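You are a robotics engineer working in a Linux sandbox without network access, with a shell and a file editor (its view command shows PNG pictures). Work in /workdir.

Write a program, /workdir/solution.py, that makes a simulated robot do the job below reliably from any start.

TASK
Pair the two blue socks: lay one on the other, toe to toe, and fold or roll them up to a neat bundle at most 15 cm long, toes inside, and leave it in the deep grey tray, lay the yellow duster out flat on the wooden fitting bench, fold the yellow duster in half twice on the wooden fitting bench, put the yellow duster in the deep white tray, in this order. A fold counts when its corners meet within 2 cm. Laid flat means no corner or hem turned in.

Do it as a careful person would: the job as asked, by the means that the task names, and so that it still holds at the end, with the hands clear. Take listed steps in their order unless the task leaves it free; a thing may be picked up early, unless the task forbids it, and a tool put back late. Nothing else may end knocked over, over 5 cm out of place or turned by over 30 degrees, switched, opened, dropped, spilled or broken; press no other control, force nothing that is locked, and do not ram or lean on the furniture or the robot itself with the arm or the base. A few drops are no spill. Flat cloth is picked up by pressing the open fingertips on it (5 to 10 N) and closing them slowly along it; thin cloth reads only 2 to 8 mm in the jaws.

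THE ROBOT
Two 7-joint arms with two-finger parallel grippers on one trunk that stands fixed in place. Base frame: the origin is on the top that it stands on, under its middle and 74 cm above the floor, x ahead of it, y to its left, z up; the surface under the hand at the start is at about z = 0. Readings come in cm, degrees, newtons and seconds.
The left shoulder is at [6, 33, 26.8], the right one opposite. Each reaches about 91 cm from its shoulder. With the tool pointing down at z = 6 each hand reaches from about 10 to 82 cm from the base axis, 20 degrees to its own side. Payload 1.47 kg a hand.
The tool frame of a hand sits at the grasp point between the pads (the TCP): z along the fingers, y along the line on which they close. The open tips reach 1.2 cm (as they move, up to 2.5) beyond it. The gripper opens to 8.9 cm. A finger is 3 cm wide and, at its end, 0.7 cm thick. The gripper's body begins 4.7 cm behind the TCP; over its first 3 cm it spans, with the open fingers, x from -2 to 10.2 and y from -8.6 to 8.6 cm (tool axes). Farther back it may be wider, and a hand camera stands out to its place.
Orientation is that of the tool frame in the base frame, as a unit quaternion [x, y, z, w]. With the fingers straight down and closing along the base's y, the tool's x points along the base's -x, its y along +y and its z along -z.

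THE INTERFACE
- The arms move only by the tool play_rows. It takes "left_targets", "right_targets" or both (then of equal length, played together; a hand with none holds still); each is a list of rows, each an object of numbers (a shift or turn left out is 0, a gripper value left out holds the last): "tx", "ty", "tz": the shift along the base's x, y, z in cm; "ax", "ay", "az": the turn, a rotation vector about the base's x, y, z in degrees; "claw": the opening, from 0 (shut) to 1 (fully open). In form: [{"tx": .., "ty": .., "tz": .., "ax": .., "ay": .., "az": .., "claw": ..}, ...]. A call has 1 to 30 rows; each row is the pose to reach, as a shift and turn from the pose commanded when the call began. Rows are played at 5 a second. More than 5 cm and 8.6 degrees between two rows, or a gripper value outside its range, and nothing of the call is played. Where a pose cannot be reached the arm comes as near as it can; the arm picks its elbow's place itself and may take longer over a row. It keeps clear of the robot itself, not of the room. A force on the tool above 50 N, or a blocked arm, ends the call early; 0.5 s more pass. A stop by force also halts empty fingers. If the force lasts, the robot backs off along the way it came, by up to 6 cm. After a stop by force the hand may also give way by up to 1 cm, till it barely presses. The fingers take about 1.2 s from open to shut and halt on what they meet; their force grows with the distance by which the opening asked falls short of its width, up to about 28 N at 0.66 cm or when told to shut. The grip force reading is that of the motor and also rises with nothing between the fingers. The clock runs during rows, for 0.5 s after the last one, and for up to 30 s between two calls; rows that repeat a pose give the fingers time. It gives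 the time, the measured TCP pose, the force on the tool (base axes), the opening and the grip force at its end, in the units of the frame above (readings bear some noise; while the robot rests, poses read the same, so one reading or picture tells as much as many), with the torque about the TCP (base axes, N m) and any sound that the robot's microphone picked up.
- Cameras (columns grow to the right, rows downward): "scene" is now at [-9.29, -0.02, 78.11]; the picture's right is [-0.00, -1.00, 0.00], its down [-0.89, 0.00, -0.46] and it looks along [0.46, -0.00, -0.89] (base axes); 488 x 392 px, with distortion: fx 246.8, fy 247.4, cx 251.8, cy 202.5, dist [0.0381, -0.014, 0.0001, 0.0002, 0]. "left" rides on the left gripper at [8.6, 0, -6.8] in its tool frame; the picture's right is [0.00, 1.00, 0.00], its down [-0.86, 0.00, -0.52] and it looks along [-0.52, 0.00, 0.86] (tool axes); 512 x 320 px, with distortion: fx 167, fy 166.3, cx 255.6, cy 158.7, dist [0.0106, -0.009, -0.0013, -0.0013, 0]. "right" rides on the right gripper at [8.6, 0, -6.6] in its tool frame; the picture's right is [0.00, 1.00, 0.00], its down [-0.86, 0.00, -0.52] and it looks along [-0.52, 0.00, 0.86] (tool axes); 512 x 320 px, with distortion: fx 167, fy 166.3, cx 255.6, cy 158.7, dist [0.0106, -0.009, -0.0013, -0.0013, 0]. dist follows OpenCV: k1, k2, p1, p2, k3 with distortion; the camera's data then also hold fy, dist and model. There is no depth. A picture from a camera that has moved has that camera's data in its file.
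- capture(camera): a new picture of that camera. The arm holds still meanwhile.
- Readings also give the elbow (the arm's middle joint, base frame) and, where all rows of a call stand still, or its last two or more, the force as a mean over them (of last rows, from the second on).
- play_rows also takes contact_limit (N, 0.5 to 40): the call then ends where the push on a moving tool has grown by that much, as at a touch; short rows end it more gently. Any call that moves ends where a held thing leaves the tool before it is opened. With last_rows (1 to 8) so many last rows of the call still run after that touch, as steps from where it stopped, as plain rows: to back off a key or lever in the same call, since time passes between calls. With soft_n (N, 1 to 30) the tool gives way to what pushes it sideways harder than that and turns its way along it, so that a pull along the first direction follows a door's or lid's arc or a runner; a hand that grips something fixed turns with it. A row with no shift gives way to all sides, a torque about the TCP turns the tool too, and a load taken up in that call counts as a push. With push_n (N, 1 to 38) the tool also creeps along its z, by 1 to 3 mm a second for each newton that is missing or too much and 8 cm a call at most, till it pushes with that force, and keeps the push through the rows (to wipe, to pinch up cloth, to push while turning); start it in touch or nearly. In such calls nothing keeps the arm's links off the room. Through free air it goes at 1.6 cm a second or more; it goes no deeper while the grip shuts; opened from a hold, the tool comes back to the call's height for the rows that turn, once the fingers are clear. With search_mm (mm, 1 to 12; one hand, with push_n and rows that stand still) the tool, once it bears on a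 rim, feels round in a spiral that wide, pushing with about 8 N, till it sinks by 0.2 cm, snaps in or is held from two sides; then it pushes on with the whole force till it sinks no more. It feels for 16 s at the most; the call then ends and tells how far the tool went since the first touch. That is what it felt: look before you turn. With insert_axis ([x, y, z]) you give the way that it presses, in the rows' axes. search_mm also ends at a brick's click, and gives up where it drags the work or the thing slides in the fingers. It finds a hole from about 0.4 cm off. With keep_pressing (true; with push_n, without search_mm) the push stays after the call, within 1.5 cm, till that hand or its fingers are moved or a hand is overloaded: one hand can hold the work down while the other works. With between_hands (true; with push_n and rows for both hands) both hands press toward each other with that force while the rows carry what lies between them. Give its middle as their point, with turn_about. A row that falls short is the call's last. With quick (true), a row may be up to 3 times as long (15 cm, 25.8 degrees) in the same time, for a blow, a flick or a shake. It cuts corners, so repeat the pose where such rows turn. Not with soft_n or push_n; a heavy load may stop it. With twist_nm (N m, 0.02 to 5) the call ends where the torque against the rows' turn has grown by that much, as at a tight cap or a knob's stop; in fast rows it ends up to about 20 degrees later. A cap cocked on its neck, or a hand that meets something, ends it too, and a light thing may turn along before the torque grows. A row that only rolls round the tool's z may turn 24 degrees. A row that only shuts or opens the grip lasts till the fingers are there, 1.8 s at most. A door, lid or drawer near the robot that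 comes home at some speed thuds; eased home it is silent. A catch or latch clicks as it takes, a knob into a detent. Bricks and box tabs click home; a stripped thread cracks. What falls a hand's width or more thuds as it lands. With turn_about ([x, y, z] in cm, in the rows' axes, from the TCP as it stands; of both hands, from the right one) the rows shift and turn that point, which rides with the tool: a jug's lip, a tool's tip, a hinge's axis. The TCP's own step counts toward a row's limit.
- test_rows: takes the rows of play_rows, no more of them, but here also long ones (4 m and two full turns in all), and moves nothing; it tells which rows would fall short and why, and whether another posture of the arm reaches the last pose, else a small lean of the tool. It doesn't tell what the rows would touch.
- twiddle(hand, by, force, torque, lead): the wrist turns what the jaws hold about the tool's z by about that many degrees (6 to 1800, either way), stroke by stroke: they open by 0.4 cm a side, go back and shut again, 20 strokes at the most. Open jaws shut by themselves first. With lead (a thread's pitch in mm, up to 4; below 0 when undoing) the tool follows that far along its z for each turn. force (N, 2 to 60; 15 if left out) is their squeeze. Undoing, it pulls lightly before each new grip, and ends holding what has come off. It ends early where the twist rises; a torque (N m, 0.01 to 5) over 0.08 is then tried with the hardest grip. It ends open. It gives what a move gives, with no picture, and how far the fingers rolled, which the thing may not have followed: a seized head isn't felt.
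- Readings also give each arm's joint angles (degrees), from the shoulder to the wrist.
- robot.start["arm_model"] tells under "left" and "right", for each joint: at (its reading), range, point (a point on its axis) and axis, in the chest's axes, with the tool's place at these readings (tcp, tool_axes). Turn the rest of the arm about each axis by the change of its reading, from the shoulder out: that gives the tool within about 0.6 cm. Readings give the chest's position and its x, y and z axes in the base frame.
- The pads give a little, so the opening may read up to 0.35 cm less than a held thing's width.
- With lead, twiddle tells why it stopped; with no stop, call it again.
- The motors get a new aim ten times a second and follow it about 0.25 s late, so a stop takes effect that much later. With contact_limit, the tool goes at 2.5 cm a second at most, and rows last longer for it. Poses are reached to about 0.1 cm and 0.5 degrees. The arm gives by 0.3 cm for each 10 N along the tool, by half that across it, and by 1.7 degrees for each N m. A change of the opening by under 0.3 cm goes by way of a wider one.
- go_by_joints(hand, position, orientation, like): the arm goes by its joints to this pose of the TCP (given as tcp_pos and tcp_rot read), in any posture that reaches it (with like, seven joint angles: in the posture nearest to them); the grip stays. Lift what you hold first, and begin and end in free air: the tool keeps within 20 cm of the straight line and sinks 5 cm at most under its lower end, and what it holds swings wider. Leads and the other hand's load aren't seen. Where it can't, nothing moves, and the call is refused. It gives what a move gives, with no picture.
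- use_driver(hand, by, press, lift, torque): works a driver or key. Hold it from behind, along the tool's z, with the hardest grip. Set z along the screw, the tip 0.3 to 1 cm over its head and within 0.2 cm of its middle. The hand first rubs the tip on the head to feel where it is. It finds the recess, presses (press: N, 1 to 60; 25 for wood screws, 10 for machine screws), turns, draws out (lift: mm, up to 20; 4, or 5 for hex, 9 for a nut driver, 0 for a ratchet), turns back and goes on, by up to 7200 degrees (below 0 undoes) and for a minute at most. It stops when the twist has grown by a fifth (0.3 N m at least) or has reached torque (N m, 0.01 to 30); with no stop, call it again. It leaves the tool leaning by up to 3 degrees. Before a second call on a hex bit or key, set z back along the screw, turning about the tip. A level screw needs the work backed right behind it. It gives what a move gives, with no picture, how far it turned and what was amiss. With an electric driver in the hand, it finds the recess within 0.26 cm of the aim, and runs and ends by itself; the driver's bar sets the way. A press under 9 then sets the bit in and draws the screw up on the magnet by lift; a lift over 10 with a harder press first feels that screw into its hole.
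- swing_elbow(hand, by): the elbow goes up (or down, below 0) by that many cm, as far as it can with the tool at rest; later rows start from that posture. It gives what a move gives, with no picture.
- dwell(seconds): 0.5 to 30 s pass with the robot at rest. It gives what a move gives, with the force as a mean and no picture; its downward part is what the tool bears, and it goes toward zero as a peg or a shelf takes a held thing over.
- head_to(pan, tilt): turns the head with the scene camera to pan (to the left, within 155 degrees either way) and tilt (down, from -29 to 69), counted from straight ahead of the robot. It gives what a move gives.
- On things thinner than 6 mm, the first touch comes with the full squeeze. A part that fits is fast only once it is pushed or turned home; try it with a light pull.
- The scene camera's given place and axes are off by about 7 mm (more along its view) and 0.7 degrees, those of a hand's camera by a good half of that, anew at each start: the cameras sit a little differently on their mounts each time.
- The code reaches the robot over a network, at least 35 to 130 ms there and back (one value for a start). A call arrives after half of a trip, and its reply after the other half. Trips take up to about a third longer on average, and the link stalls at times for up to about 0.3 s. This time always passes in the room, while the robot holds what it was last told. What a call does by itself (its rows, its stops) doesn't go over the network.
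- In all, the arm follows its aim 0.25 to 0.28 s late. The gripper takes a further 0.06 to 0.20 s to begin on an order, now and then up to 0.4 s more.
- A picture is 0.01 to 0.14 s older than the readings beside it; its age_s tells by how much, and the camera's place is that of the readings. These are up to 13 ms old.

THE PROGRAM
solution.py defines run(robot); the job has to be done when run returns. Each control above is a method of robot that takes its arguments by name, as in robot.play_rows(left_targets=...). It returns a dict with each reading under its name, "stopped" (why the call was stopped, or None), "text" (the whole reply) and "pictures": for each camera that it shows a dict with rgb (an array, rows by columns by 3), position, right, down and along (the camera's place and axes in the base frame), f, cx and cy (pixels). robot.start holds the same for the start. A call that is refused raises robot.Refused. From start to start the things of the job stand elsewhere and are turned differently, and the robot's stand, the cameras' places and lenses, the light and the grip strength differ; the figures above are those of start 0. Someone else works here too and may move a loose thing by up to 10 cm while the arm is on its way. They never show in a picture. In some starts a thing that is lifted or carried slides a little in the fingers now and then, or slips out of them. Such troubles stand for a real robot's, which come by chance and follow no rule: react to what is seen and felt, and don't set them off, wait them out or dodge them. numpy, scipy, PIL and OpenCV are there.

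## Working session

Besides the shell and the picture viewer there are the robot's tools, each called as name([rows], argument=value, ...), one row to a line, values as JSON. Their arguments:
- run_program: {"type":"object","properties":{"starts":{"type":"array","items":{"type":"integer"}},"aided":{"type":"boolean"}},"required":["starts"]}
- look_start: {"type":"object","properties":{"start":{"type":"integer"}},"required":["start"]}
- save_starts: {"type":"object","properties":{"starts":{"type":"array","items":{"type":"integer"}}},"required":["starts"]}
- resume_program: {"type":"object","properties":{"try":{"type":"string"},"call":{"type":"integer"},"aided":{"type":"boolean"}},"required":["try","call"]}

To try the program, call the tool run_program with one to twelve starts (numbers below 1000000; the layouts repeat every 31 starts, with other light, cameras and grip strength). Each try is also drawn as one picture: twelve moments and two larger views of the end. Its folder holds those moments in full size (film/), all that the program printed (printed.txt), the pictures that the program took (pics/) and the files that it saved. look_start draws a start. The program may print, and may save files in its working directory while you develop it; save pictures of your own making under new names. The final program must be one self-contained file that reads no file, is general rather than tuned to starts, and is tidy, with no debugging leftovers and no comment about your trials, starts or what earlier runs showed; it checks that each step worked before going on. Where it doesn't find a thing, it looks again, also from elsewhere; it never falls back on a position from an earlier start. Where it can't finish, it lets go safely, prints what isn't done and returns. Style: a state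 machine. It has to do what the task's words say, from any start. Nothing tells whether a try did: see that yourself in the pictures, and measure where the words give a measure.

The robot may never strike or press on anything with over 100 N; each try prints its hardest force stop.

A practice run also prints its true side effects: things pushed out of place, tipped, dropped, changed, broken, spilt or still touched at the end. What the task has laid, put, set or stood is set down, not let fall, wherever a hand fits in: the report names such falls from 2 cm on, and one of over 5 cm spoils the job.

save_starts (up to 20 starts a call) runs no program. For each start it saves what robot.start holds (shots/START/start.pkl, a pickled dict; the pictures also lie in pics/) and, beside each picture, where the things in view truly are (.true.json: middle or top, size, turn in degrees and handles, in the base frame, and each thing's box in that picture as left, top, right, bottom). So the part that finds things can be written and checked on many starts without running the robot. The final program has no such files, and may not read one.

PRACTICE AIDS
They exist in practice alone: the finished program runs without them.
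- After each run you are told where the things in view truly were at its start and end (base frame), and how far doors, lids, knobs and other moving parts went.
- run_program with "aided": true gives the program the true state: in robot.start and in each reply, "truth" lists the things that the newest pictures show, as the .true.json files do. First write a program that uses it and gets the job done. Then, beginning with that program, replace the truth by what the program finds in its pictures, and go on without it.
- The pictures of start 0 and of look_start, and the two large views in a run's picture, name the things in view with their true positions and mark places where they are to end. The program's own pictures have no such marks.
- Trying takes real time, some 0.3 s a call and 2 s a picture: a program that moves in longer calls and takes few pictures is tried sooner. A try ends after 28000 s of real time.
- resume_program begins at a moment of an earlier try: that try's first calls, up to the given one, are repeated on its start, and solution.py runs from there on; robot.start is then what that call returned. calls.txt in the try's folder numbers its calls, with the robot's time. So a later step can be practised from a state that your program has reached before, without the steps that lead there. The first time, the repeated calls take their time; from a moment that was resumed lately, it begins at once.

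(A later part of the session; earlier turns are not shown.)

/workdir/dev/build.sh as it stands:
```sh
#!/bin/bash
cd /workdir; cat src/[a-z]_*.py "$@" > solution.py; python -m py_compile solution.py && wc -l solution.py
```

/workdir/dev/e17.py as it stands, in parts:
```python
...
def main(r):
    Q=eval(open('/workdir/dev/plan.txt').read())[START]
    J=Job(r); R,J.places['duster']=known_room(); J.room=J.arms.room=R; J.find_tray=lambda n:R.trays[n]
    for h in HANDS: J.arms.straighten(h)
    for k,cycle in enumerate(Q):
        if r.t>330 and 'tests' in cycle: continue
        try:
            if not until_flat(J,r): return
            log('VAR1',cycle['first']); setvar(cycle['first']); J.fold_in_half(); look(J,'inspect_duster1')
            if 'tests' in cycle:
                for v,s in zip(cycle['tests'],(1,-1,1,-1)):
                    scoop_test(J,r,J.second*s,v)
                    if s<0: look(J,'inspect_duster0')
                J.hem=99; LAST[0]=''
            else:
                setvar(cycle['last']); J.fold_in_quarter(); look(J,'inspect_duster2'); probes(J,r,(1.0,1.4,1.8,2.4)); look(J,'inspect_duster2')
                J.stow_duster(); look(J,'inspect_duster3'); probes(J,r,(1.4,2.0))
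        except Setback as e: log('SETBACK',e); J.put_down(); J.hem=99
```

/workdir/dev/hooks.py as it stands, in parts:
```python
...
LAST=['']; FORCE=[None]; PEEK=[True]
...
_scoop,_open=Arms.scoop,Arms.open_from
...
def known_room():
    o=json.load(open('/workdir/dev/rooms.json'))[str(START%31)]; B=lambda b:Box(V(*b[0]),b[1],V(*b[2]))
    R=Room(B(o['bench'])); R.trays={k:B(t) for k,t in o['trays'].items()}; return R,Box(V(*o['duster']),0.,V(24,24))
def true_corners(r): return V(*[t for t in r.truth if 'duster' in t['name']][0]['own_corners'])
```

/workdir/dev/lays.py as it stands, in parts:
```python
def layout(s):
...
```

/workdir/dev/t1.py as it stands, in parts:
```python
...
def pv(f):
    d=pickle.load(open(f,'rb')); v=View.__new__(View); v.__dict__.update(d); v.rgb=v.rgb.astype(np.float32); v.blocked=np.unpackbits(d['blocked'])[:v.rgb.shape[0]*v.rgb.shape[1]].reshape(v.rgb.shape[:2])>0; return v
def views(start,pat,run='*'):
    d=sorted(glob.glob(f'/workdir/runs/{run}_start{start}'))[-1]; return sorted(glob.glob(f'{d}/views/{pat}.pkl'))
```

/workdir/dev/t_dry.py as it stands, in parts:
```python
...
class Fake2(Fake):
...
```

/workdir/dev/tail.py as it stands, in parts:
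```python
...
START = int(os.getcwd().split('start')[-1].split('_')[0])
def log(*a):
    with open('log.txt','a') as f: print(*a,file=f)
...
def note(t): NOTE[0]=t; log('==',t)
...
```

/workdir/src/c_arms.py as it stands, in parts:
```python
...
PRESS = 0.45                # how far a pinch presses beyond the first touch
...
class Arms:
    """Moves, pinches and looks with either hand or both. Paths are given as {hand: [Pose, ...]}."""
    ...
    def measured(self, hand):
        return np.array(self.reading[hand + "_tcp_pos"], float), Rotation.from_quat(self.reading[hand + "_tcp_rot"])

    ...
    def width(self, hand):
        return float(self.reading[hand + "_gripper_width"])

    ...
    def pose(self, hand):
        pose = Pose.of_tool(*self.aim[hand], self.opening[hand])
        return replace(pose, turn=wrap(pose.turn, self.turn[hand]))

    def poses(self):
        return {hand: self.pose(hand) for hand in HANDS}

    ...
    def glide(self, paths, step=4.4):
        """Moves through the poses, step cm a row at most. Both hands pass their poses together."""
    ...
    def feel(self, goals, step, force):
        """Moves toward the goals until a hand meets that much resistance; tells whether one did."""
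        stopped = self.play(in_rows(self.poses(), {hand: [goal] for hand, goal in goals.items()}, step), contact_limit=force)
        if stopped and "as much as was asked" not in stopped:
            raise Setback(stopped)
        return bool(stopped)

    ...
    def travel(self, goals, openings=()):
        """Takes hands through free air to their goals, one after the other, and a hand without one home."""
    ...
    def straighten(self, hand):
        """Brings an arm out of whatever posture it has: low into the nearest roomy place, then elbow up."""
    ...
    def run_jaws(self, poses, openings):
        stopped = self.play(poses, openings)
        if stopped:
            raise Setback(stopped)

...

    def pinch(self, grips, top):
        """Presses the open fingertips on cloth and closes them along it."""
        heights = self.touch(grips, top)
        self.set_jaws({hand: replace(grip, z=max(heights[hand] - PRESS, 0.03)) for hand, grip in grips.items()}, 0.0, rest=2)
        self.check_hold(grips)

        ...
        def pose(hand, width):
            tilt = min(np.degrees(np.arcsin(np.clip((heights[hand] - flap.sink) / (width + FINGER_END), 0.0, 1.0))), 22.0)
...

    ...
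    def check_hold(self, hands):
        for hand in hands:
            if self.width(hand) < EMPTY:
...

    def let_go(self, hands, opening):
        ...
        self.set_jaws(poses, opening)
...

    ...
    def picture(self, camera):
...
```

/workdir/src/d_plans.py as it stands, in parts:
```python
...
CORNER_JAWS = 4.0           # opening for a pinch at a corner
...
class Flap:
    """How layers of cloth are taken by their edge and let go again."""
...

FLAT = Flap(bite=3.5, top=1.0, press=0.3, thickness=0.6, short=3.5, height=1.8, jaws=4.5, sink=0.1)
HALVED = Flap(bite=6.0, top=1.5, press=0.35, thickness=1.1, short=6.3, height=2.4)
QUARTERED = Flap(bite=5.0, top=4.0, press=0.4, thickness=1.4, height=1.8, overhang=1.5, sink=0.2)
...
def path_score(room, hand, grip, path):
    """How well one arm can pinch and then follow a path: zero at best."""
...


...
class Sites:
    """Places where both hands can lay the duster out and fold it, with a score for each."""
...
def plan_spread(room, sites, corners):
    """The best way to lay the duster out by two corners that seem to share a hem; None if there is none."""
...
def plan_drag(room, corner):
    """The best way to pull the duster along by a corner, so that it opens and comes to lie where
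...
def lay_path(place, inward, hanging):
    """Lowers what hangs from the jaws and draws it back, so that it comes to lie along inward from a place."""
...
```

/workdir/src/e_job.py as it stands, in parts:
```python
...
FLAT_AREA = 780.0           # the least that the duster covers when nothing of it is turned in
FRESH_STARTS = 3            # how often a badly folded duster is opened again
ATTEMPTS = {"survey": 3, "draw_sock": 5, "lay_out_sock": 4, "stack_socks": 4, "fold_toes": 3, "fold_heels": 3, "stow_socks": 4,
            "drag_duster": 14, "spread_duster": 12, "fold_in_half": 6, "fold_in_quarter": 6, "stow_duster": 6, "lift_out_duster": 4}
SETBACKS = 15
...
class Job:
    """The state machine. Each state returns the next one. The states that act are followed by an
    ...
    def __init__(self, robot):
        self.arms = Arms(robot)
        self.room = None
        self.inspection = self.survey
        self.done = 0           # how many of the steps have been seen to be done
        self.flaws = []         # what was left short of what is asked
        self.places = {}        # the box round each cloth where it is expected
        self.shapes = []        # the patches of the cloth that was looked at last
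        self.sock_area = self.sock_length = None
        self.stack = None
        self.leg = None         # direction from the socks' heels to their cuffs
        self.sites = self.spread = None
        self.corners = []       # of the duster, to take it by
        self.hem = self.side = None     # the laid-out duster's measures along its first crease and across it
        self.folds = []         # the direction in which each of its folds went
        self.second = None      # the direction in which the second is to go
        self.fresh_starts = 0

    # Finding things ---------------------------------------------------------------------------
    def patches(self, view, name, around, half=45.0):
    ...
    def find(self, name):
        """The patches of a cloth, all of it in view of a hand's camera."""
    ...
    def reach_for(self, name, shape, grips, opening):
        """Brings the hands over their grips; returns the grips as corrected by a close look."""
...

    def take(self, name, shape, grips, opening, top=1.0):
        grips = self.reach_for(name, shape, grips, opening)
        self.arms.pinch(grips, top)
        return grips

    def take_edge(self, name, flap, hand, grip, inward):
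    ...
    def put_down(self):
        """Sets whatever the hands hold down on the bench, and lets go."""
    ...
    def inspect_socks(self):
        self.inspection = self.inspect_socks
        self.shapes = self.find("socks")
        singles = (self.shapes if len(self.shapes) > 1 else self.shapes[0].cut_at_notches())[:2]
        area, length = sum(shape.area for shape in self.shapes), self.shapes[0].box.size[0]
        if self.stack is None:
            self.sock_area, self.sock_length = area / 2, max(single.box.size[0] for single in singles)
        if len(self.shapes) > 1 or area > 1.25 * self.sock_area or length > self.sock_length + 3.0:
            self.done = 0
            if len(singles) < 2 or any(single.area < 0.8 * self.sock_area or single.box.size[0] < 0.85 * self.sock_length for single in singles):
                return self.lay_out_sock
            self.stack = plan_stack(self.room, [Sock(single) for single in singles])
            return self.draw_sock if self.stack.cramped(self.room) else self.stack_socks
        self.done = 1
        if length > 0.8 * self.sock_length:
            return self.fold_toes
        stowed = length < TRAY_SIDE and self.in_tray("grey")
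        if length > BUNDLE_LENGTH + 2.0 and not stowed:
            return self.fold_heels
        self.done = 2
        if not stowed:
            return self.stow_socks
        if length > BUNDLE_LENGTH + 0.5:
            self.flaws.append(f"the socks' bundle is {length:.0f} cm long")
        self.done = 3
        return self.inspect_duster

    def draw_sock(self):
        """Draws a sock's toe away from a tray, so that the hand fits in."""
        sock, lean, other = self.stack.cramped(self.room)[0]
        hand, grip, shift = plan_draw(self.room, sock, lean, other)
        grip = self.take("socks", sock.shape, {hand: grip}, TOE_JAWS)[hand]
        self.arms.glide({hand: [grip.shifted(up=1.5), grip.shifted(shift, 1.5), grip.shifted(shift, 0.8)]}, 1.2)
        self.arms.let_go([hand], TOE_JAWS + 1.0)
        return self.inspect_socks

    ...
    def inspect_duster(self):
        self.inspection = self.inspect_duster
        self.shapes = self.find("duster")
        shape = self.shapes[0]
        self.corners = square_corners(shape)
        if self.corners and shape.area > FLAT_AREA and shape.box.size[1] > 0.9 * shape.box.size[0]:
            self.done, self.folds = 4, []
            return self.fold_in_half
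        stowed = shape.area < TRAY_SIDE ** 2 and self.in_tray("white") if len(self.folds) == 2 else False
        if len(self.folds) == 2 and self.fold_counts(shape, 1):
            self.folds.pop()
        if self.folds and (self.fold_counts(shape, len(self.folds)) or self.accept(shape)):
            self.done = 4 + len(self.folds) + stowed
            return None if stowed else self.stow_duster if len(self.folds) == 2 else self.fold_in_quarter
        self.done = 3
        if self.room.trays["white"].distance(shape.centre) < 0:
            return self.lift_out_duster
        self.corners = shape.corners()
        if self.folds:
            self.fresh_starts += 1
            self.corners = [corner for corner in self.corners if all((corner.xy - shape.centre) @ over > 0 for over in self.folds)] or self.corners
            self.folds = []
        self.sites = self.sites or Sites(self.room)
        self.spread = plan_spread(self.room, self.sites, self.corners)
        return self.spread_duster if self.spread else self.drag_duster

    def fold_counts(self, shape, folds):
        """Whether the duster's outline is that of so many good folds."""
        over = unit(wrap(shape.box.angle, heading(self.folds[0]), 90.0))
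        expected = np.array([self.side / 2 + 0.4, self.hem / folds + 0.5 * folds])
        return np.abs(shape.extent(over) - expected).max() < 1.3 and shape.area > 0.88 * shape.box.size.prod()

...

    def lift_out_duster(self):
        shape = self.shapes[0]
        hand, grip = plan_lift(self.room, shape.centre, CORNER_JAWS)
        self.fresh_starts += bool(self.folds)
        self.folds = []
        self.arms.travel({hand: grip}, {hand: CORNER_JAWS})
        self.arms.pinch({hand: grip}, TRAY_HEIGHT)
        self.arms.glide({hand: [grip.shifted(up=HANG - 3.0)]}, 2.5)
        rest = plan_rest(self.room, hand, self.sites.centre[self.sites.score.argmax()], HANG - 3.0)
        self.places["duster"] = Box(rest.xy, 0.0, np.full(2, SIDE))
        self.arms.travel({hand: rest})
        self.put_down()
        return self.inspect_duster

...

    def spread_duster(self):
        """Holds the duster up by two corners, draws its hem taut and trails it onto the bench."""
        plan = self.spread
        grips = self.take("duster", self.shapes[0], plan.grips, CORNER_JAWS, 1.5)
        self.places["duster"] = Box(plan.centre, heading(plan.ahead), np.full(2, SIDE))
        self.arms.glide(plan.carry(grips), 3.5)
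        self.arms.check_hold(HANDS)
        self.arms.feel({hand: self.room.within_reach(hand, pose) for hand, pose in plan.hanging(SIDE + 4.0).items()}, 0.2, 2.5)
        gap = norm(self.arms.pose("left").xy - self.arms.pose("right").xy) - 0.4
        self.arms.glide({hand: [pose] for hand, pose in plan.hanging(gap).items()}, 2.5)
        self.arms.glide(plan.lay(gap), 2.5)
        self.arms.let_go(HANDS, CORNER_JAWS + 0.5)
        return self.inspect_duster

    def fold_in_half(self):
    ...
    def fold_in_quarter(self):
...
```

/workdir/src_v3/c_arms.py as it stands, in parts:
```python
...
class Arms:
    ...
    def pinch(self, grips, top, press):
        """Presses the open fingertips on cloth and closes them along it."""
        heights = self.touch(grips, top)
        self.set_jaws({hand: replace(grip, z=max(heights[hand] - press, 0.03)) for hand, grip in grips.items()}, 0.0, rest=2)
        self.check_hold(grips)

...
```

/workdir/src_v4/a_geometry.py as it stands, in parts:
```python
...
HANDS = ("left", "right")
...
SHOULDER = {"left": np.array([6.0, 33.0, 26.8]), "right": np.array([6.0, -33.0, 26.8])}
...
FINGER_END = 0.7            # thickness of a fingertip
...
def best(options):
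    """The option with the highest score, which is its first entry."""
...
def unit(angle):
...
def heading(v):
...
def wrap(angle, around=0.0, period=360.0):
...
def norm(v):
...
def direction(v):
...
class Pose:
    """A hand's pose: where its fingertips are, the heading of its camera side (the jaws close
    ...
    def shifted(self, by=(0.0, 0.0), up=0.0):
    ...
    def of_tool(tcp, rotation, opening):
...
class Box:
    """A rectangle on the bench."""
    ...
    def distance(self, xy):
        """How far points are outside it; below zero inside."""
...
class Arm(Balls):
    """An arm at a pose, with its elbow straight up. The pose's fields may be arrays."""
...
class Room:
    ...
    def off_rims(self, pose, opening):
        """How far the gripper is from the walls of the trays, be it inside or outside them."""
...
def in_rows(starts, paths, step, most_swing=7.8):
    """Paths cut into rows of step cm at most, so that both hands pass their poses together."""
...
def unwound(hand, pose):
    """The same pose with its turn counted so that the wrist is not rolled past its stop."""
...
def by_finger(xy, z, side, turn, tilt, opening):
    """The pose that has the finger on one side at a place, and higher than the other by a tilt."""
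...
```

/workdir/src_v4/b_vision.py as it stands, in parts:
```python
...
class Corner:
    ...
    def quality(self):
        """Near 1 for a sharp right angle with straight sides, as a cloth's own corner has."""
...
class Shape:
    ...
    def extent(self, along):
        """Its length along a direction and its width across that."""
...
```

```bash
cd /workdir; ONLY=d NOVAR=1 python dev/rep.py 029 | sed -E 's/ top[0-9.]+//; s/ [0-9]+:[0-9.x]+//g' | cut -c1-420; for s in 0 4; do grep -E "^==" runs/029_start$s/log.txt | uniq | cut -c4-12 | tr '\n' ' '; echo; done
```

```text
0 (L0,547.2s) D0 0.3 | D0 0.59 | D0 1.0 | D1 m0.8,1.0 | D0 0.52 | D0 0.51 | D0 0.51 | D0 0.48 | D0 0.5 | D0 0.5 | D0 0.51 | D0 0.53 | D0 0.51 | D0 0.51
1 (L1,648.2s) D0 0.3 | D0 0.55 | D0 0.92 | D0 1.0 | D1 m0.9,1.0 | D0 0.49 | D0 0.49 | D0 0.49 | D0 0.52 | !spread_duster: stopped in row 11 (right hand): the arm was blocked (forearm o | D0 0.31 | D0 0.36 | D0 0.49 | D0 1.0 | !fold_in_half: stopped in row 9 (right hand): the force on the tool passed it | !fold_in_half: stopped in row 9 (right hand): the force on the tool passed it | D1 m27.2,27.5 | D1 m0.9,1.3 | D2 m
4 (L4,532.7s) D0 0.3 | D0 0.58 | D0 1.0 | D1 m1.0,1.3 | D0 0.51 | D0 0.48 | D0 0.48 | D0 0.51 | D0 0.54 | D0 0.57 | D0 0.56 | D0 0.56 | D0 0.56
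7 (L7,520.2s) D0 0.3 | D0 0.59 | D0 1.0 | D1 m0.6,0.8 | D0 0.51 | D0 0.47 | D0 0.47 | D0 0.5 | D0 1.0 | D1 m0.6,0.7 | D0 0.5 | D0 0.5 | D0 0.5 | D0 0.51 | D0 0.51
8 (L8,527.2s) D0 0.3 | D0 0.62 | D0 1.0 | D1 m0.4,0.7 | D0 0.5 | D0 0.48 | D0 0.48 | D0 0.51 | D0 0.51 | D0 0.52 | D0 0.51 | D0 0.54 | D0 0.56
9 (L9,542.5s) D0 0.3 | D0 0.58 | D0 1.0 | D1 m1.4,1.7 | D0 0.51 | D0 0.48 | D0 0.48 | D0 0.51 | D0 0.52 | D0 0.53 | D0 0.55 | D0 0.55 | D0 0.54
11 (L11,559.3s) D0 0.3 | D0 0.59 | D0 0.49 | D0 0.94 | D0 1.0 | D1 m1.4,1.5 | D0 0.51 | D0 0.49 | D0 0.49 | D0 0.48 | D0 0.8 | D0 1.0 | D1 m1.2,1.3 | D0 0.5 | D0 0.5
14 (L14,555.7s) D0 0.3 | D0 0.58 | D0 0.93 | D0 1.0 | D1 m0.2,0.6 | D0 0.49 | D0 0.49 | D0 0.49 | D0 0.5 | D0 0.52 | D0 0.55 | D0 0.99 | D1 m0.2,0.9 | D0 0.45 | D0 0.46
15 (L15,532.3s) D0 0.3 | !drag_duster: the left hand holds nothing | D0 0.35 | D0 0.83 | D0 0.85 | D0 1.0 | D1 m0.5,0.7 | D0 0.48 | D0 0.48 | D0 0.48 | D0 0.49 | D0 1.0 | D1 m1.3,1.7 | D0 0.51 | D0 0.48 | D0 0.48
19 (L19,667.3s) D0 0.3 | D0 0.6 | D0 1.0 | !fold_in_half: stopped in row 11 (right hand): the force on the tool passed i | !fold_in_half: stopped in row 11 (right hand): the force on the tool passed i | D1 m27.0,27.8 | D1 m0.6,1.2 | D0 0.51 | D0 0.51 | D0 0.51 | D0 0.52 | D0 0.51 | D0 0.54 | D0 0.57 | D0 0.59 | D0 1.0 | D1 m0.8,1.3 | D2 m1.8 u0.3,0.4,-1.0 v1.1,0.3,-0.2 | D2 m1.3 u0.4,0.7,-0.6 v1.1,0.7,0.6 top3.8 | D3
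20 (L20,522.5s) D0 0.3 | !drag_duster: stopped in row 3 (left hand): the held thing left the tool; th | D0 0.34 | D0 0.58 | D0 0.69 | D0 1.0 | D1 m1.0,1.1 | D0 0.51 | D0 0.5 | D0 0.5 | D0 0.52 | D0 0.54 | D0 0.55 | D0 0.56 | D0 0.55
30 (L30,590.0s) D0 0.3 | D0 0.55 | D0 1.0 | D1 m0.8,1.0 | D0 0.48 | D0 0.47 | D0 0.47 | D0 0.51 | D0 0.52 | !spread_duster: stopped in row 1 (right hand): the arm was blocked; the comman | D0 0.35 | D0 0.47 | D0 0.53 | D0 0.91 | D0 1.0 | D1 m0.7,0.9 | D0 0.5 | D0 0.46
inspect_d drag_dust inspect_d spread_du inspect_d fold_in_h inspect_d test inspect_d test inspect_d spread_du inspect_d spread_du inspect_d spread_du inspect_d spread_du inspect_d spread_du inspect_d drag_dust inspect_d drag_dust inspect_d spread_du 
inspect_d drag_dust inspect_d spread_du inspect_d fold_in_h inspect_d test inspect_d test inspect_d spread_du inspect_d spread_du inspect_d spread_du inspect_d spread_du inspect_d spread_du inspect_d spread_du inspect_d spread_du 
```

```bash
cd /workdir; python - <<'E'
Q=eval(open('dev/plan.txt').read())
for s in (1,19):
    for c in Q[s]: print(s,c['first'],c.get('last'))
E
python dev/t_f1.py 029 | cut -c1-170; grep -h "TEST" runs/029_start*/log.txt | head -3
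```

```text
1 {'FLAT': {'bite': 3.5, 'short': 3.5, 'press': 0.5, 'sink': 0.1}} None
1 {'FLAT': {'bite': 3.5, 'short': 3.5, 'press': 0.5, 'sink': 0.1}} None
1 {'FLAT': {'bite': 3.5, 'short': 3.5, 'press': 0.3, 'sink': 0.3}} {'HALVED': {'bite': 6.5, 'short': 6.6, 'press': 0.55, 'sink': 0.2, 'aside': -1, 'pace': 0.35}, 'QUARTERED': {'bite': 5, 'overhang': 1.5}, 'EDGE': 1}
19 {'FLAT': {'bite': 4.5, 'short': 4.5, 'press': 0.5, 'sink': 0.1}} None
19 {'FLAT': {'bite': 3.5, 'short': 3.5, 'press': 0.3, 'sink': 0.05}} None
19 {'FLAT': {'bite': 4.5, 'short': 4.5, 'press': 0.5, 'sink': 0.1}} {'HALVED': {'bite': 6.5, 'short': 6.6, 'press': 0.55, 'sink': 0.2, 'aside': -1, 'pace': 0.35}, 'QUARTERED': {'bite': 5, 'overhang': 1.5}, 'EDGE': 1}
029:0 29  | grip( 4.0, 1.0) w0.78 end(-4.2, 1.8) fixed( 0.0,-0.2) flap( 4.8,-1.2) err( 0.6, 0.9) | grip( 3.9, 1.0) w0.52 end(-4.6, 0.2) fixed( 0.4,-0.1) flap( 4.7,-1.1) e
029:1 27  | grip( 2.4, 1.2) w0.45 end(-3.9, 1.7) fixed(-0.2,-0.1) flap( 3.2,-1.0) err(-0.5, 0.9) | grip( 2.4, 1.5) w0.41 end(-4.3, 0.6) fixed(-0.2,-0.1) flap( 3.4,-1.2) e
029:1 0  | grip( nan, 1.1) w0.51 end( nan, 0.8) fixed( nan, 0.1) flap( nan,-0.7) err( nan, 0.0) | grip( nan, 0.6) w0.58 end( nan, 0.7) fixed( nan, 0.1) flap( nan,-0.6) er
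029:1 28  | grip( 2.7, 1.0) w0.43 end(-2.8, 0.2) fixed( 0.4,-0.0) flap( 3.5,-1.1) err( 0.4,-0.8) | grip( 3.0, 1.1) w0.55 end(-3.2, 1.8) fixed( 0.0, 0.0) flap( 3.9,-0.7) e
029:4 29  | grip( 3.4, 1.3) w0.66 end(-4.8, 0.4) fixed( 0.0, 0.0) flap( 4.0,-1.1) err(-0.8,-0.6) | grip( 3.5, 1.3) w0.65 end(-4.6, 2.3) fixed( 0.0, 0.0) flap( 3.9,-1.3) e
029:7 29  | grip( 3.3, 1.2) w0.86 end(-4.2, 0.2) fixed(-0.0,-0.3) flap( 4.0,-1.0) err(-0.2,-0.6) | grip( 3.3, 1.1) w0.60 end(-4.1, 2.0) fixed( 0.1,-0.1) flap( 4.0,-1.3) e
029:7 30  | grip( 2.5, 1.1) w0.50 end(-3.5, 0.4) fixed( 0.7,-0.2) flap( 4.6,-1.1) err( 0.4,-0.4) | grip( 2.7, 0.9) w0.81 end(-3.3, 2.0) fixed(-0.2, 0.1) flap( 3.1,-1.1) e
029:8 29  | grip( 3.7, 1.4) w0.60 end(-4.4, 0.2) fixed( 0.1,-0.2) flap( 4.2,-1.1) err(-0.2,-0.7) | grip( 3.7, 1.1) w0.79 end(-4.6, 1.8) fixed( 0.1, 0.0) flap( 4.6,-1.4) e
029:9 29  | grip( 2.5, 1.2) w0.60 end(-2.8,-0.3) fixed( 0.5,-0.1) flap( 2.9,-1.1) err(-0.4,-1.4) | grip( 2.3, 0.8) w0.40 end(-2.8, 2.3) fixed( 0.1,-0.1) flap( 3.2,-0.8) e
029:11 29  | grip( 3.6, 1.4) w0.43 end(-4.4, 2.3) fixed(-0.1,-0.1) flap( 4.6,-1.0) err( 0.4, 1.4) | grip( 3.4, 0.9) w0.69 end(-4.7,-0.3) fixed( 0.5,-0.1) flap( 4.7,-1.2) 
029:11 27  | grip( 3.4, 1.3) w0.64 end(-4.6, 0.6) fixed( 0.0, 0.0) flap( 3.5,-1.1) err(-1.2,-0.5) | grip( 3.5, 0.8) w0.67 end(-4.6, 1.8) fixed( 0.0, 0.0) flap( 3.8,-0.9) 
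029:14 29  | grip( 4.0, 0.9) w0.62 end(-4.4, 1.2) fixed( 0.1,-0.1) flap( 4.4,-1.1) err(-0.1, 0.2) | grip( 4.0, 1.2) w0.63 end(-4.1, 0.5) fixed( 0.1,-0.1) flap( 4.8,-0.6) 
029:14 29  | grip( 3.7, 1.5) w0.80 end(-4.3, 1.2) fixed( 0.3, 0.0) flap( 4.8,-1.3) err( 0.2,-0.1) | grip( 3.5, 1.2) w0.72 end(-3.9, 0.5) fixed( 0.5,-0.3) flap( 5.3,-1.0) 
029:15 27  | grip( 2.6, 1.2) w0.44 end(-3.6, 0.3) fixed( 0.4, 0.1) flap( 3.7,-0.7) err(-0.2,-0.4) | grip( 2.7, 1.3) w0.55 end(-3.4, 1.6) fixed( 0.2,-0.0) flap( 3.2,-1.1) 
029:15 27  | grip( 2.2, 0.9) w0.67 end(-3.4, 0.3) fixed( 0.1, 0.1) flap( 2.6,-1.0) err(-0.9,-0.9) | grip( 2.4, 1.0) w0.58 end(-3.4, 2.2) fixed(-0.3,-0.1) flap( 3.7,-0.7) 
029:19 0  | grip( nan, 1.0) w0.49 end( nan, 1.0) fixed( nan, 0.0) flap( nan,-0.9) err( nan, 0.0) | grip( nan, 0.6) w0.67 end( nan, 0.5) fixed( nan, 0.3) flap( nan,-0.2) e
029:19 29  | grip( 2.3, 1.1) w0.43 end(-3.5, 0.4) fixed(-0.2,-0.4) flap( 2.8,-1.0) err(-0.5,-0.3) | grip( 2.1, 0.9) w0.45 end(-3.7, 2.1) fixed(-0.2,-0.1) flap( 2.9,-1.1) 
029:19 29  | grip( 3.7, 1.1) w0.46 end(-4.6, 2.0) fixed(-0.3,-0.0) flap( 5.1,-1.1) err( 0.8, 1.0) | grip( 3.7, 0.7) w0.49 end(-4.9, 0.3) fixed(-0.4, 0.1) flap( 5.2,-0.6) 
029:20 29  | grip( 3.1, 1.1) w0.62 end(-3.5, 0.1) fixed( 0.3,-0.1) flap( 2.9,-0.7) err(-0.9,-0.5) | grip( 3.1, 1.2) w0.61 end(-3.1, 2.0) fixed( 0.2, 0.0) flap( 2.7,-1.1) 
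029:30 29  | grip( 3.4, 1.1) w0.83 end(-3.8, 0.2) fixed( 0.4,-0.1) flap( 4.0,-1.1) err(-0.2,-0.8) | grip( 3.7, 1.0) w1.17 end(-4.0, 2.1) fixed( 0.0, 0.0) flap( 4.2,-1.1) 
029:30 29  | grip( 2.6, 1.2) w0.46 end(-3.5, 0.1) fixed( 0.5, 0.0) flap( 3.4,-0.8) err(-0.6,-0.7) | grip( 2.9, 1.2) w0.68 end(-3.5, 1.8) fixed( 0.1,-0.0) flap( 3.1,-1.3) 
grip w end fixed flap err errv
 [ 3.13  0.61 -3.93  0.1   3.88 -0.15  0.12] [0.58 0.16 0.59 0.26 0.75 0.55 0.83]
[ 0.76  0.2  -0.64  0.06  1.    0.65 -0.02]
TEST {'bite': 7.5, 'press': 0.65, 'sink': 0.65, 'aside': -2, 'pace': 0.5} w 1.2 L4-L3 [-0.9, -0.6] [0.0, -1.6] [-0.6, -0.2]
TEST {'bite': 6, 'press': 0.65, 'sink': 0.08, 'aside': -2, 'pace': 0.25} w 0.98 L4-L3 [0.6, 0.2] [0.6, 0.3] [0.9, 0.1]
TEST {'bite': 6, 'press': 0.35, 'sink': 0.35, 'aside': 0, 'pace': 0.25} w 0.89 L4-L3 [-0.6, -0.2] [0.1, -1.5] [-0.5, -0.1]/workdir/dev/t_f1.py:22: RuntimeWarning: invalid value encountered in divide
  u=(prev[j]-prev[i])[:2]; L=N(u); u/=L; v=(prev[o]-prev[i])[:2]; v/=N(v); f=lambda a:'(%4.1f,%4.1f)'%(a[:2]@u,a[:2]@v)
```

```bash
cd /workdir; cp -r src src_v5; python - <<'E'
import re
p='src/d_plans.py'; s=open(p).read()
s=s.replace("FLAT = Flap(bite=3.5, top=1.0, press=0.3, thickness=0.6, short=3.5, height=1.8, jaws=4.5, sink=0.1)","FLAT = Flap(bite=4.5, top=1.0, press=0.3, thickness=0.6, short=4.5, height=1.8, jaws=4.5, sink=0.3)")
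s=s.replace("HALVED = Flap(bite=6.0, top=1.5, press=0.35, thickness=1.1, short=6.3, height=2.4)","HALVED = Flap(bite=6.5, top=1.5, press=0.45, thickness=1.1, short=6.6, height=2.4, sink=0.3, aside=-1.0, pace=0.4)")
open(p,'w').write(s)
p='src/c_arms.py'; s=open(p).read()
s=s.replace("def pinch(self, grips, top):","def pinch(self, grips, top, press=PRESS):").replace("max(heights[hand] - PRESS, 0.03)","max(heights[hand] - press, 0.03)")
open(p,'w').write(s)
p='src/e_job.py'; s=open(p).read()
s=s.replace('''    def take(self, name, shape, grips, opening, top=1.0):
        grips = self.reach_for(name, shape, grips, opening)
        self.arms.pinch(grips, top)''','''    def take(self, name, shape, grips, opening, top=1.0, press=PRESS):
        grips = self.reach_for(name, shape, grips, opening)
        self.arms.pinch(grips, top, press)''')
a=s.index("        self.done = 3\n        if self.room.trays[\"white\"]"); b=s.index("    def fold_counts")
s=s[:a]+'''        self.done = 3
        self.corners = shape.corners()
        self.areas.append(shape.area)
        stuck = len(self.areas) > 2 and max(self.areas[-2:]) < 1.08 * self.areas[-3]
        if self.folds or stuck or self.room.trays["white"].distance(shape.centre) < 0:
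            return self.peel_duster
        self.sites = self.sites or Sites(self.room)
        self.spread = plan_spread(self.room, self.sites, self.corners)
        return self.spread_duster if self.spread else self.drag_duster

'''+s[b:]
a=s.index("    def lift_out_duster"); b=s.index("    def spread_duster")
s=s[:a]+'''    def peel_duster(self):
        """Opens a doubled duster: lifts its top layer alone, from a little inside a corner."""
        shape = self.shapes[0]
        corners = [corner for corner in self.corners if all((corner.xy - shape.centre) @ over > 0 for over in self.folds)] or self.corners
        self.fresh_starts += bool(self.folds)
        self.folds, self.areas = [], []
        self.pull([replace(corner, xy=corner.xy + corner.inward * PEEL_INSET) for corner in corners], 4.0, PEEL_PRESS, PEEL_HEIGHT)
        return self.inspect_duster

    def drag_duster(self):
        """Pulls the duster along by a corner, which opens it and shows its other corners."""
        self.pull(self.corners, 2.0, PRESS, 6.0)
        return self.inspect_duster

    def pull(self, corners, top, press, height):
        plans = [(plan_drag(self.room, corner), corner) for corner in corners]
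        _, hand, grip, end = best((score + 8 * corner.quality() - 8 * (corner.quality() < 0.02), *plan) for (score, *plan), corner in plans)
        grip = self.take("duster", self.shapes[0], {hand: grip}, CORNER_JAWS, top, press)[hand]
        length, way = norm(end.xy - grip.xy), direction(end.xy - grip.xy)
        self.places["duster"] = Box(end.xy - 14.0 * way, heading(way), np.array([34.0, 26.0]))
        pull = [replace(end, xy=grip.xy + way * along, z=height) for along in (10.0, max(length - 0.8 * height, 11.0))]
        self.arms.glide({hand: [grip.shifted(up=height / 2), *pull, end]}, 3.5)
        self.arms.let_go([hand], CORNER_JAWS + 0.5)

'''+s[b:]
s=s.replace('"lift_out_duster": 4}','"peel_duster": 10}')
s=s.replace("        self.fresh_starts = 0\n","        self.areas = []         # that it covered after each attempt to open it\n        self.fresh_starts = 0\n")
s=s.replace("            self.done, self.folds = 4, []\n","            self.done, self.folds, self.areas = 4, [], []\n")
s=s.replace("FRESH_STARTS = 3 ","PEEL_INSET, PEEL_PRESS, PEEL_HEIGHT = 2.8, 0.25, 24.0\nFRESH_STARTS = 3 ")
open(p,'w').write(s)
E
cat > dev/e18.py <<'E'
def until_flat(J,r,limit):
    state=J.inspect_duster
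    for _ in range(26):
        if state==J.fold_in_half: return True
        if r.t>limit: return False
        try: state=state()
        except Setback: J.put_down(); state=J.inspect_duster
def look(J,tag):
    note(tag); J.shapes=J.find('duster'); return J.shapes[0]
def frame(J):
    sh=J.shapes[0]; v,u=(unit(wrap(sh.box.angle,heading(f),90.)) for f in J.folds); J.folds=[v,u]; return u,v
def layers(J,r,order):
    u,v=frame(J); c=true_corners(r)[order]; e=c[1:,:2]-c[0,:2]
    return dict(m=round(float(norm(c[:,None,:2]-c[:,:2]).max()),1),u=(e@u).round(1).tolist(),v=(e@v).round(1).tolist(),z=c[:,2].tolist(),size=J.shapes[0].extent(u).round(1).tolist(),area=round(J.shapes[0].area))
def transfer(J,r,p,home):
    note('xfer'); A=J.arms; R=J.room; sh=J.shapes[0]; u,v=frame(J); mode=p['mode']; d=-(u+v)/2**.5
    corner=u*(sh.end(u)@u)+v*(sh.end(v)@v)
    flap=Flap(bite=p.get('bite',5),top=3.2,press=p.get('press',0.45),thickness=1.5,height=p.get('height',1.8),overhang=0.8,sink=0.3,pace=0.4,jaws=p.get('bite',5)+1.0)
    edge,inward={'edge':(sh.end(u)+v*p.get('aside',0),-u),'side':(sh.end(v)+u*p.get('aside',0),-v),'diag':(corner+d*0.5,d),'nose':(corner,d)}[mode]
    length=sh.extent(inward)[0]; hanging=length-flap.bite
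    opts=[]
    for h,side in product(HANDS,(-90,90)):
        g=unwound(h,Pose(corner+d*flap.bite,0.,heading(d)+side+90)) if mode=='nose' else flap.grip(h,edge,inward,side)
        opts.append((path_score(R,h,g,[g.shifted(up=20)])+10*min(R.off_rims(g,8)-.5,0)-abs(Arm(h,g).roll)/300,h,g))
    sc,h,g=best(opts)
    if sc<-3: log('XNONE',sc); return False
    if mode=='nose':
        g=J.reach_for('duster',sh,{h:g},8.8)[h]; A.glide({h:[replace(g,z=2.6)]},3.); A.feel({h:replace(g,z=-0.3)},0.4,3.5)
        z=Pose.of_tool(*A.measured(h),8.8).z; log('NOSEZ',round(z,2)); g=replace(g,z=max(min(z-0.3,p['z']),0.1))
        A.run_jaws({h:[g]*2},None); ws=[*np.linspace(8.8,1.5,14),0,0,0]; A.run_jaws({h:[g]*len(ws)},ws); A.check_hold([h]); log('HELD',A.width(h))
    else: J.take_edge('duster',flap,h,g,inward)
    A.picture(h); w0=A.width(h); lean=inward*p.get('lean',0); up=replace(A.pose(h),lean=np.zeros(2)); start=up.xy
    A.glide({h:[up.shifted(inward*0.6,2.0),replace(up.shifted(inward*0.3*hanging,hanging+4),lean=lean)]},1.5)
    shift=home-sh.centre; shift=direction(shift)*min(norm(shift),5)
    place=replace(up,xy=start+shift,z=p['z']+0.3 if mode=='nose' else flap.height)
    path=lay_path(place,inward,hanging); path=[replace(q,lean=lean*k) for q,k in zip(path,(1,1,0.6,0))]
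    top=replace(path[0],z=hanging+8); other=replace(top,xy=top.xy+direction(SHOULDER[h][:2]+V(30,0)-top.xy)*14,turn=top.turn-25*np.sign(Arm(h,top).roll))
    A.travel({h:other}); A.travel({h:top}); A.picture(h); w1=A.width(h); A.check_hold([h])
    A.glide({h:path},1.2); A.picture(h)
    if mode=='nose':
        ws=[*np.linspace(1.5,p.get('open',8),12)]; A.run_jaws({h:[place]*len(ws)},ws)
    elif p.get('un'):
        ws=np.linspace(1.5,flap.jaws,10); a=place.xy+inward*0.75; z=p['un']
        P=lambda w:by_finger(a,z,inward,place.turn,min(np.degrees(np.arcsin(np.clip((z-0.3)/(w+FINGER_END),0,1))),22.),w)
        A.run_jaws(in_rows(A.poses(),{h:[P(1.5)]},0.5),None); A.run_jaws({h:[P(w) for w in ws]},ws)
    else: _open(A,h,inward,flap.jaws)
    A.glide({h:[replace(A.pose(h).shifted(up=z),lean=np.zeros(2)) for z in (4.,10.)]},2.); J.places['duster']=replace(sh.box,centre=sh.box.centre+shift)
    log('XW',w0,w1); return True
def main(r):
    Q=eval(open('/workdir/dev/plan.txt').read()); LIMIT=Q['limit']; todo=list(Q[START]); PEEK[0]=False
    J=Job(r); R,J.places['duster']=known_room(); J.room=J.arms.room=R; J.find_tray=lambda n:R.trays[n]
    for h in HANDS: J.arms.straighten(h)
    while todo and r.t<LIMIT-110:
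        try:
            if not until_flat(J,r,LIMIT-70): return
            J.fold_in_half(); look(J,'inspect_duster1'); J.fold_in_quarter(); home=look(J,'inspect_duster2').centre
            order=np.argsort(true_corners(r)[:,2]); a=layers(J,r,order); log('F2',a)
            while todo and r.t<LIMIT-15 and a['m']<4.2 and a['area']<256 and min(a['size'])>12.5:
                p=todo.pop(0)
                if transfer(J,r,p,home):
                    look(J,'xlook'); b=layers(J,r,order); log('XFER',(p,a,b)); a=b
        except Setback as e: log('SETBACK',e); J.put_down()
        J.hem=99; LAST[0]=''
E
python - <<'E'
import random
V=[dict(mode='edge',bite=5,aside=0),dict(mode='edge',bite=5,aside=2.5,un=1.4),dict(mode='nose',bite=3.2,z=0.15,lean=35),dict(mode='edge',bite=6.5,aside=1.5),
   dict(mode='nose',bite=4.2,z=0.5,lean=35),dict(mode='side',bite=5,aside=2),dict(mode='edge',bite=6.5,aside=0,un=1.4),dict(mode='diag',bite=6.5)]
Q={'limit':560}
for k,s in enumerate([0,1,4,7,8,9,11,14,15,19,20,30]):
    Q[s]=[V[(k+i*(1 if k<8 else 3))%8] for i in range(16)]
open('/workdir/dev/plan.txt','w').write(repr(Q))
E
cat dev/fake.py dev/t_dry.py; dev/build.sh dev/tail.py dev/hooks.py dev/e18.py
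```

```text
exec(open('/workdir/dev/kin.py').read())
class Fake:
    """kinematic stand-in: reaches every pose, elbow up"""
    class Refused(Exception): pass
    def __init__(s,start,verbose=True):
        s.start=dict(pickle.load(open(f'/workdir/shots/{start}/start.pkl','rb'))); s.r=dict(s.start); s.verbose=verbose
    def put(s,hand,pos,quat,J=None):
        s.r[hand+'_tcp_pos']=list(pos); s.r[hand+'_tcp_rot']=list(quat)
        if J is not None: s.r[hand+'_joint angles']=list(J)
    def go_by_joints(s,hand,position,orientation,like):
        if s.verbose: print('swing',hand,np.round(position),np.round(like))
        s.put(hand,position,orientation,like); return dict(s.r,stopped=None)
    def play_rows(s,**k):
        for hand in HANDS:
            if hand+'_targets' in k:
                t=k[hand+'_targets'][-1]; R=Rotation.from_rotvec([t['ax'],t['ay'],t['az']],degrees=True)*Rotation.from_quat(s.r[hand+'_tcp_rot'])
                s.put(hand,np.array(s.r[hand+'_tcp_pos'])+[t['tx'],t['ty'],t['tz']],R.as_quat())
        return dict(s.r,stopped=None)
exec(open('/workdir/dev/fake.py').read())
import time,traceback
class Fake2(Fake):
    def play_rows(s,**k):
        for hand in HANDS:
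            if hand+'_targets' in k:
                T=k[hand+'_targets']; assert len(T)<=30; prev=(np.zeros(3),Rotation.identity())
                for t in T:
                    cur=(np.array([t['tx'],t['ty'],t['tz']]),Rotation.from_rotvec([t['ax'],t['ay'],t['az']],degrees=True))
                    assert norm(cur[0]-prev[0])<5 and np.degrees((cur[1]*prev[1].inv()).magnitude())<8.6,(norm(cur[0]-prev[0]),np.degrees((cur[1]*prev[1].inv()).magnitude())); prev=cur
                s.r[hand+'_gripper_width']=max(T[-1]['claw']*OPEN,0.8); s.rows+=len(T)
        return Fake.play_rows(s,**k)
    def swing_elbow(s,**k): return dict(s.r,stopped=None)
shift_since=lambda *a:np.zeros(2); tray_gone=lambda *a:False
for s in map(int,sys.argv[1:]):
    r=Fake2(s%31,False); r.rows=0; J=Job(r); J.room=J.arms.room=layout(s%31); run=os.environ.get('R','027')
    for h in HANDS: J.arms.straighten(h)
    J.arms.picture=lambda c:None; J.find_tray=lambda n:J.room.trays[n]; out=[]
    for f in views(s,'*inspect_*',run):
        v=pv(f); name='socks' if 'socks' in f else 'duster'
        sh=J.patches(v,name,v.position[:2])
        if not sh or not all(x.whole for x in sh): continue
        def find(n): J.arms.look(sh[0].box); return sh
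        J.find=find; t=time.time(); r.rows=0
        try:
            nxt=getattr(J,'inspect_'+name)(); nm=nxt and nxt.__name__
            if nxt and not nm.startswith('insp'): nxt()
            out.append(f'{os.path.basename(f)[:3]} {nm} {time.time()-t:.0f}s/{r.rows}')
        except Setback as e: out.append(f'{os.path.basename(f)[:3]} {nm} !{e}'); J.put_down()
        except Exception: traceback.print_exc(); break
    print(s,' | '.join(out))
2021 solution.py
```

```bash
cd /workdir; cat dev/kin.py | head -20; cat > /tmp/t.py <<'E'
import sys; sys.argv=['x']
exec(open('/workdir/dev/t_dry.py').read().split("for s in map")[0])
V=lambda *a:np.array(a,float); log=lambda *a:None; note=log; _open=Arms.open_from
exec(open('/workdir/dev/e18.py').read())
Q=eval(open('/workdir/dev/plan.txt').read())
for s,tag,f0,f1 in ((1,'294',None,None),(19,'308',None,None)):
    r=Fake2(s,False); r.rows=0; J=Job(r); J.room=J.arms.room=layout(s)
    for h in HANDS: J.arms.straighten(h)
    J.arms.picture=lambda c:None
    f=views(s,tag+'*','029')[0]; v=pv(f); J.shapes=J.patches(v,'duster',v.position[:2])
    L=open(f'/workdir/runs/029_start{s}/log.txt').read(); ax=eval(L[L.index('AX',L.index(f'[{tag}]')):].split('\n')[0][3:]); J.folds=[unit(ax[3]),unit(ax[2])]
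    for p in Q[0][:8]:
        r.rows=0; print(s,p,transfer(J,r,p,J.shapes[0].centre+1),r.rows)
    J.corners=J.shapes[0].corners(); print(J.peel_duster().__name__)
E
python /tmp/t.py
```

```text
exec(open('/workdir/dev/t1.py').read()); exec(open('/workdir/dev/lays.py').read())
import re,os
M=pickle.load(open('/workdir/shots/0/start.pkl','rb'))['arm_model']
def fk(hand,q):
    m=M[hand]; P=np.array(m['point'])+[0,0,26.8]; A=np.array(m['axis']); tcp=np.array(m['tcp'])+[0,0,26.8]; T=np.array(m['tool_axes']).T
    for i in range(7):
        R=Rotation.from_rotvec(A[i]*(q[i]-m['at'][i]),degrees=True); p=P[i].copy()
        P[i+1:]=R.apply(P[i+1:]-p)+p if i<6 else P[i+1:]; 
        if i<6: A[i+1:]=R.apply(A[i+1:])
        tcp=R.apply(tcp-p)+p; T=R.as_matrix()@T
    return P,A,tcp,T
def entries():
    for f in glob.glob('/workdir/runs/'+os.environ.get('R','')+'*/log.txt'):
        s=int(f.split('start')[1].split('/')[0])
        for line in open(f):
            for m in re.finditer(r' ([lr]) (\[[^]]*\]) F\S+ w\S+ g\S+ E(\[[^]]*\]) J(\[[^]]*\])',line):
                yield s,f,line,{'l':'left','r':'right'}[m[1]],np.array(json.loads(m[2])),np.array(json.loads(m[3])),np.array(json.loads(m[4]),float)
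1 {'mode': 'edge', 'bite': 5, 'aside': 0} True 80
1 {'mode': 'edge', 'bite': 5, 'aside': 2.5, 'un': 1.4} True 83
1 {'mode': 'nose', 'bite': 3.2, 'z': 0.15, 'lean': 35} True 90
1 {'mode': 'edge', 'bite': 6.5, 'aside': 1.5} True 84
1 {'mode': 'nose', 'bite': 4.2, 'z': 0.5, 'lean': 35} True 89
1 {'mode': 'side', 'bite': 5, 'aside': 2} True 77
1 {'mode': 'edge', 'bite': 6.5, 'aside': 0, 'un': 1.4} True 84
1 {'mode': 'diag', 'bite': 6.5} True 90
inspect_duster
19 {'mode': 'edge', 'bite': 5, 'aside': 0} True 78
19 {'mode': 'edge', 'bite': 5, 'aside': 2.5, 'un': 1.4} True 80
19 {'mode': 'nose', 'bite': 3.2, 'z': 0.15, 'lean': 35} True 90
19 {'mode': 'edge', 'bite': 6.5, 'aside': 1.5} True 81
19 {'mode': 'nose', 'bite': 4.2, 'z': 0.5, 'lean': 35} True 88
19 {'mode': 'side', 'bite': 5, 'aside': 2} True 79
19 {'mode': 'edge', 'bite': 6.5, 'aside': 0, 'un': 1.4} True 81
19 {'mode': 'diag', 'bite': 6.5} True 91
inspect_duster
```

```bash
cd /workdir; sed -i 's/todo=list(Q\[START\])/todo=list(Q[START%31])/' dev/e18.py; dev/build.sh dev/tail.py dev/hooks.py dev/e18.py
```

```text
2021 solution.py
```

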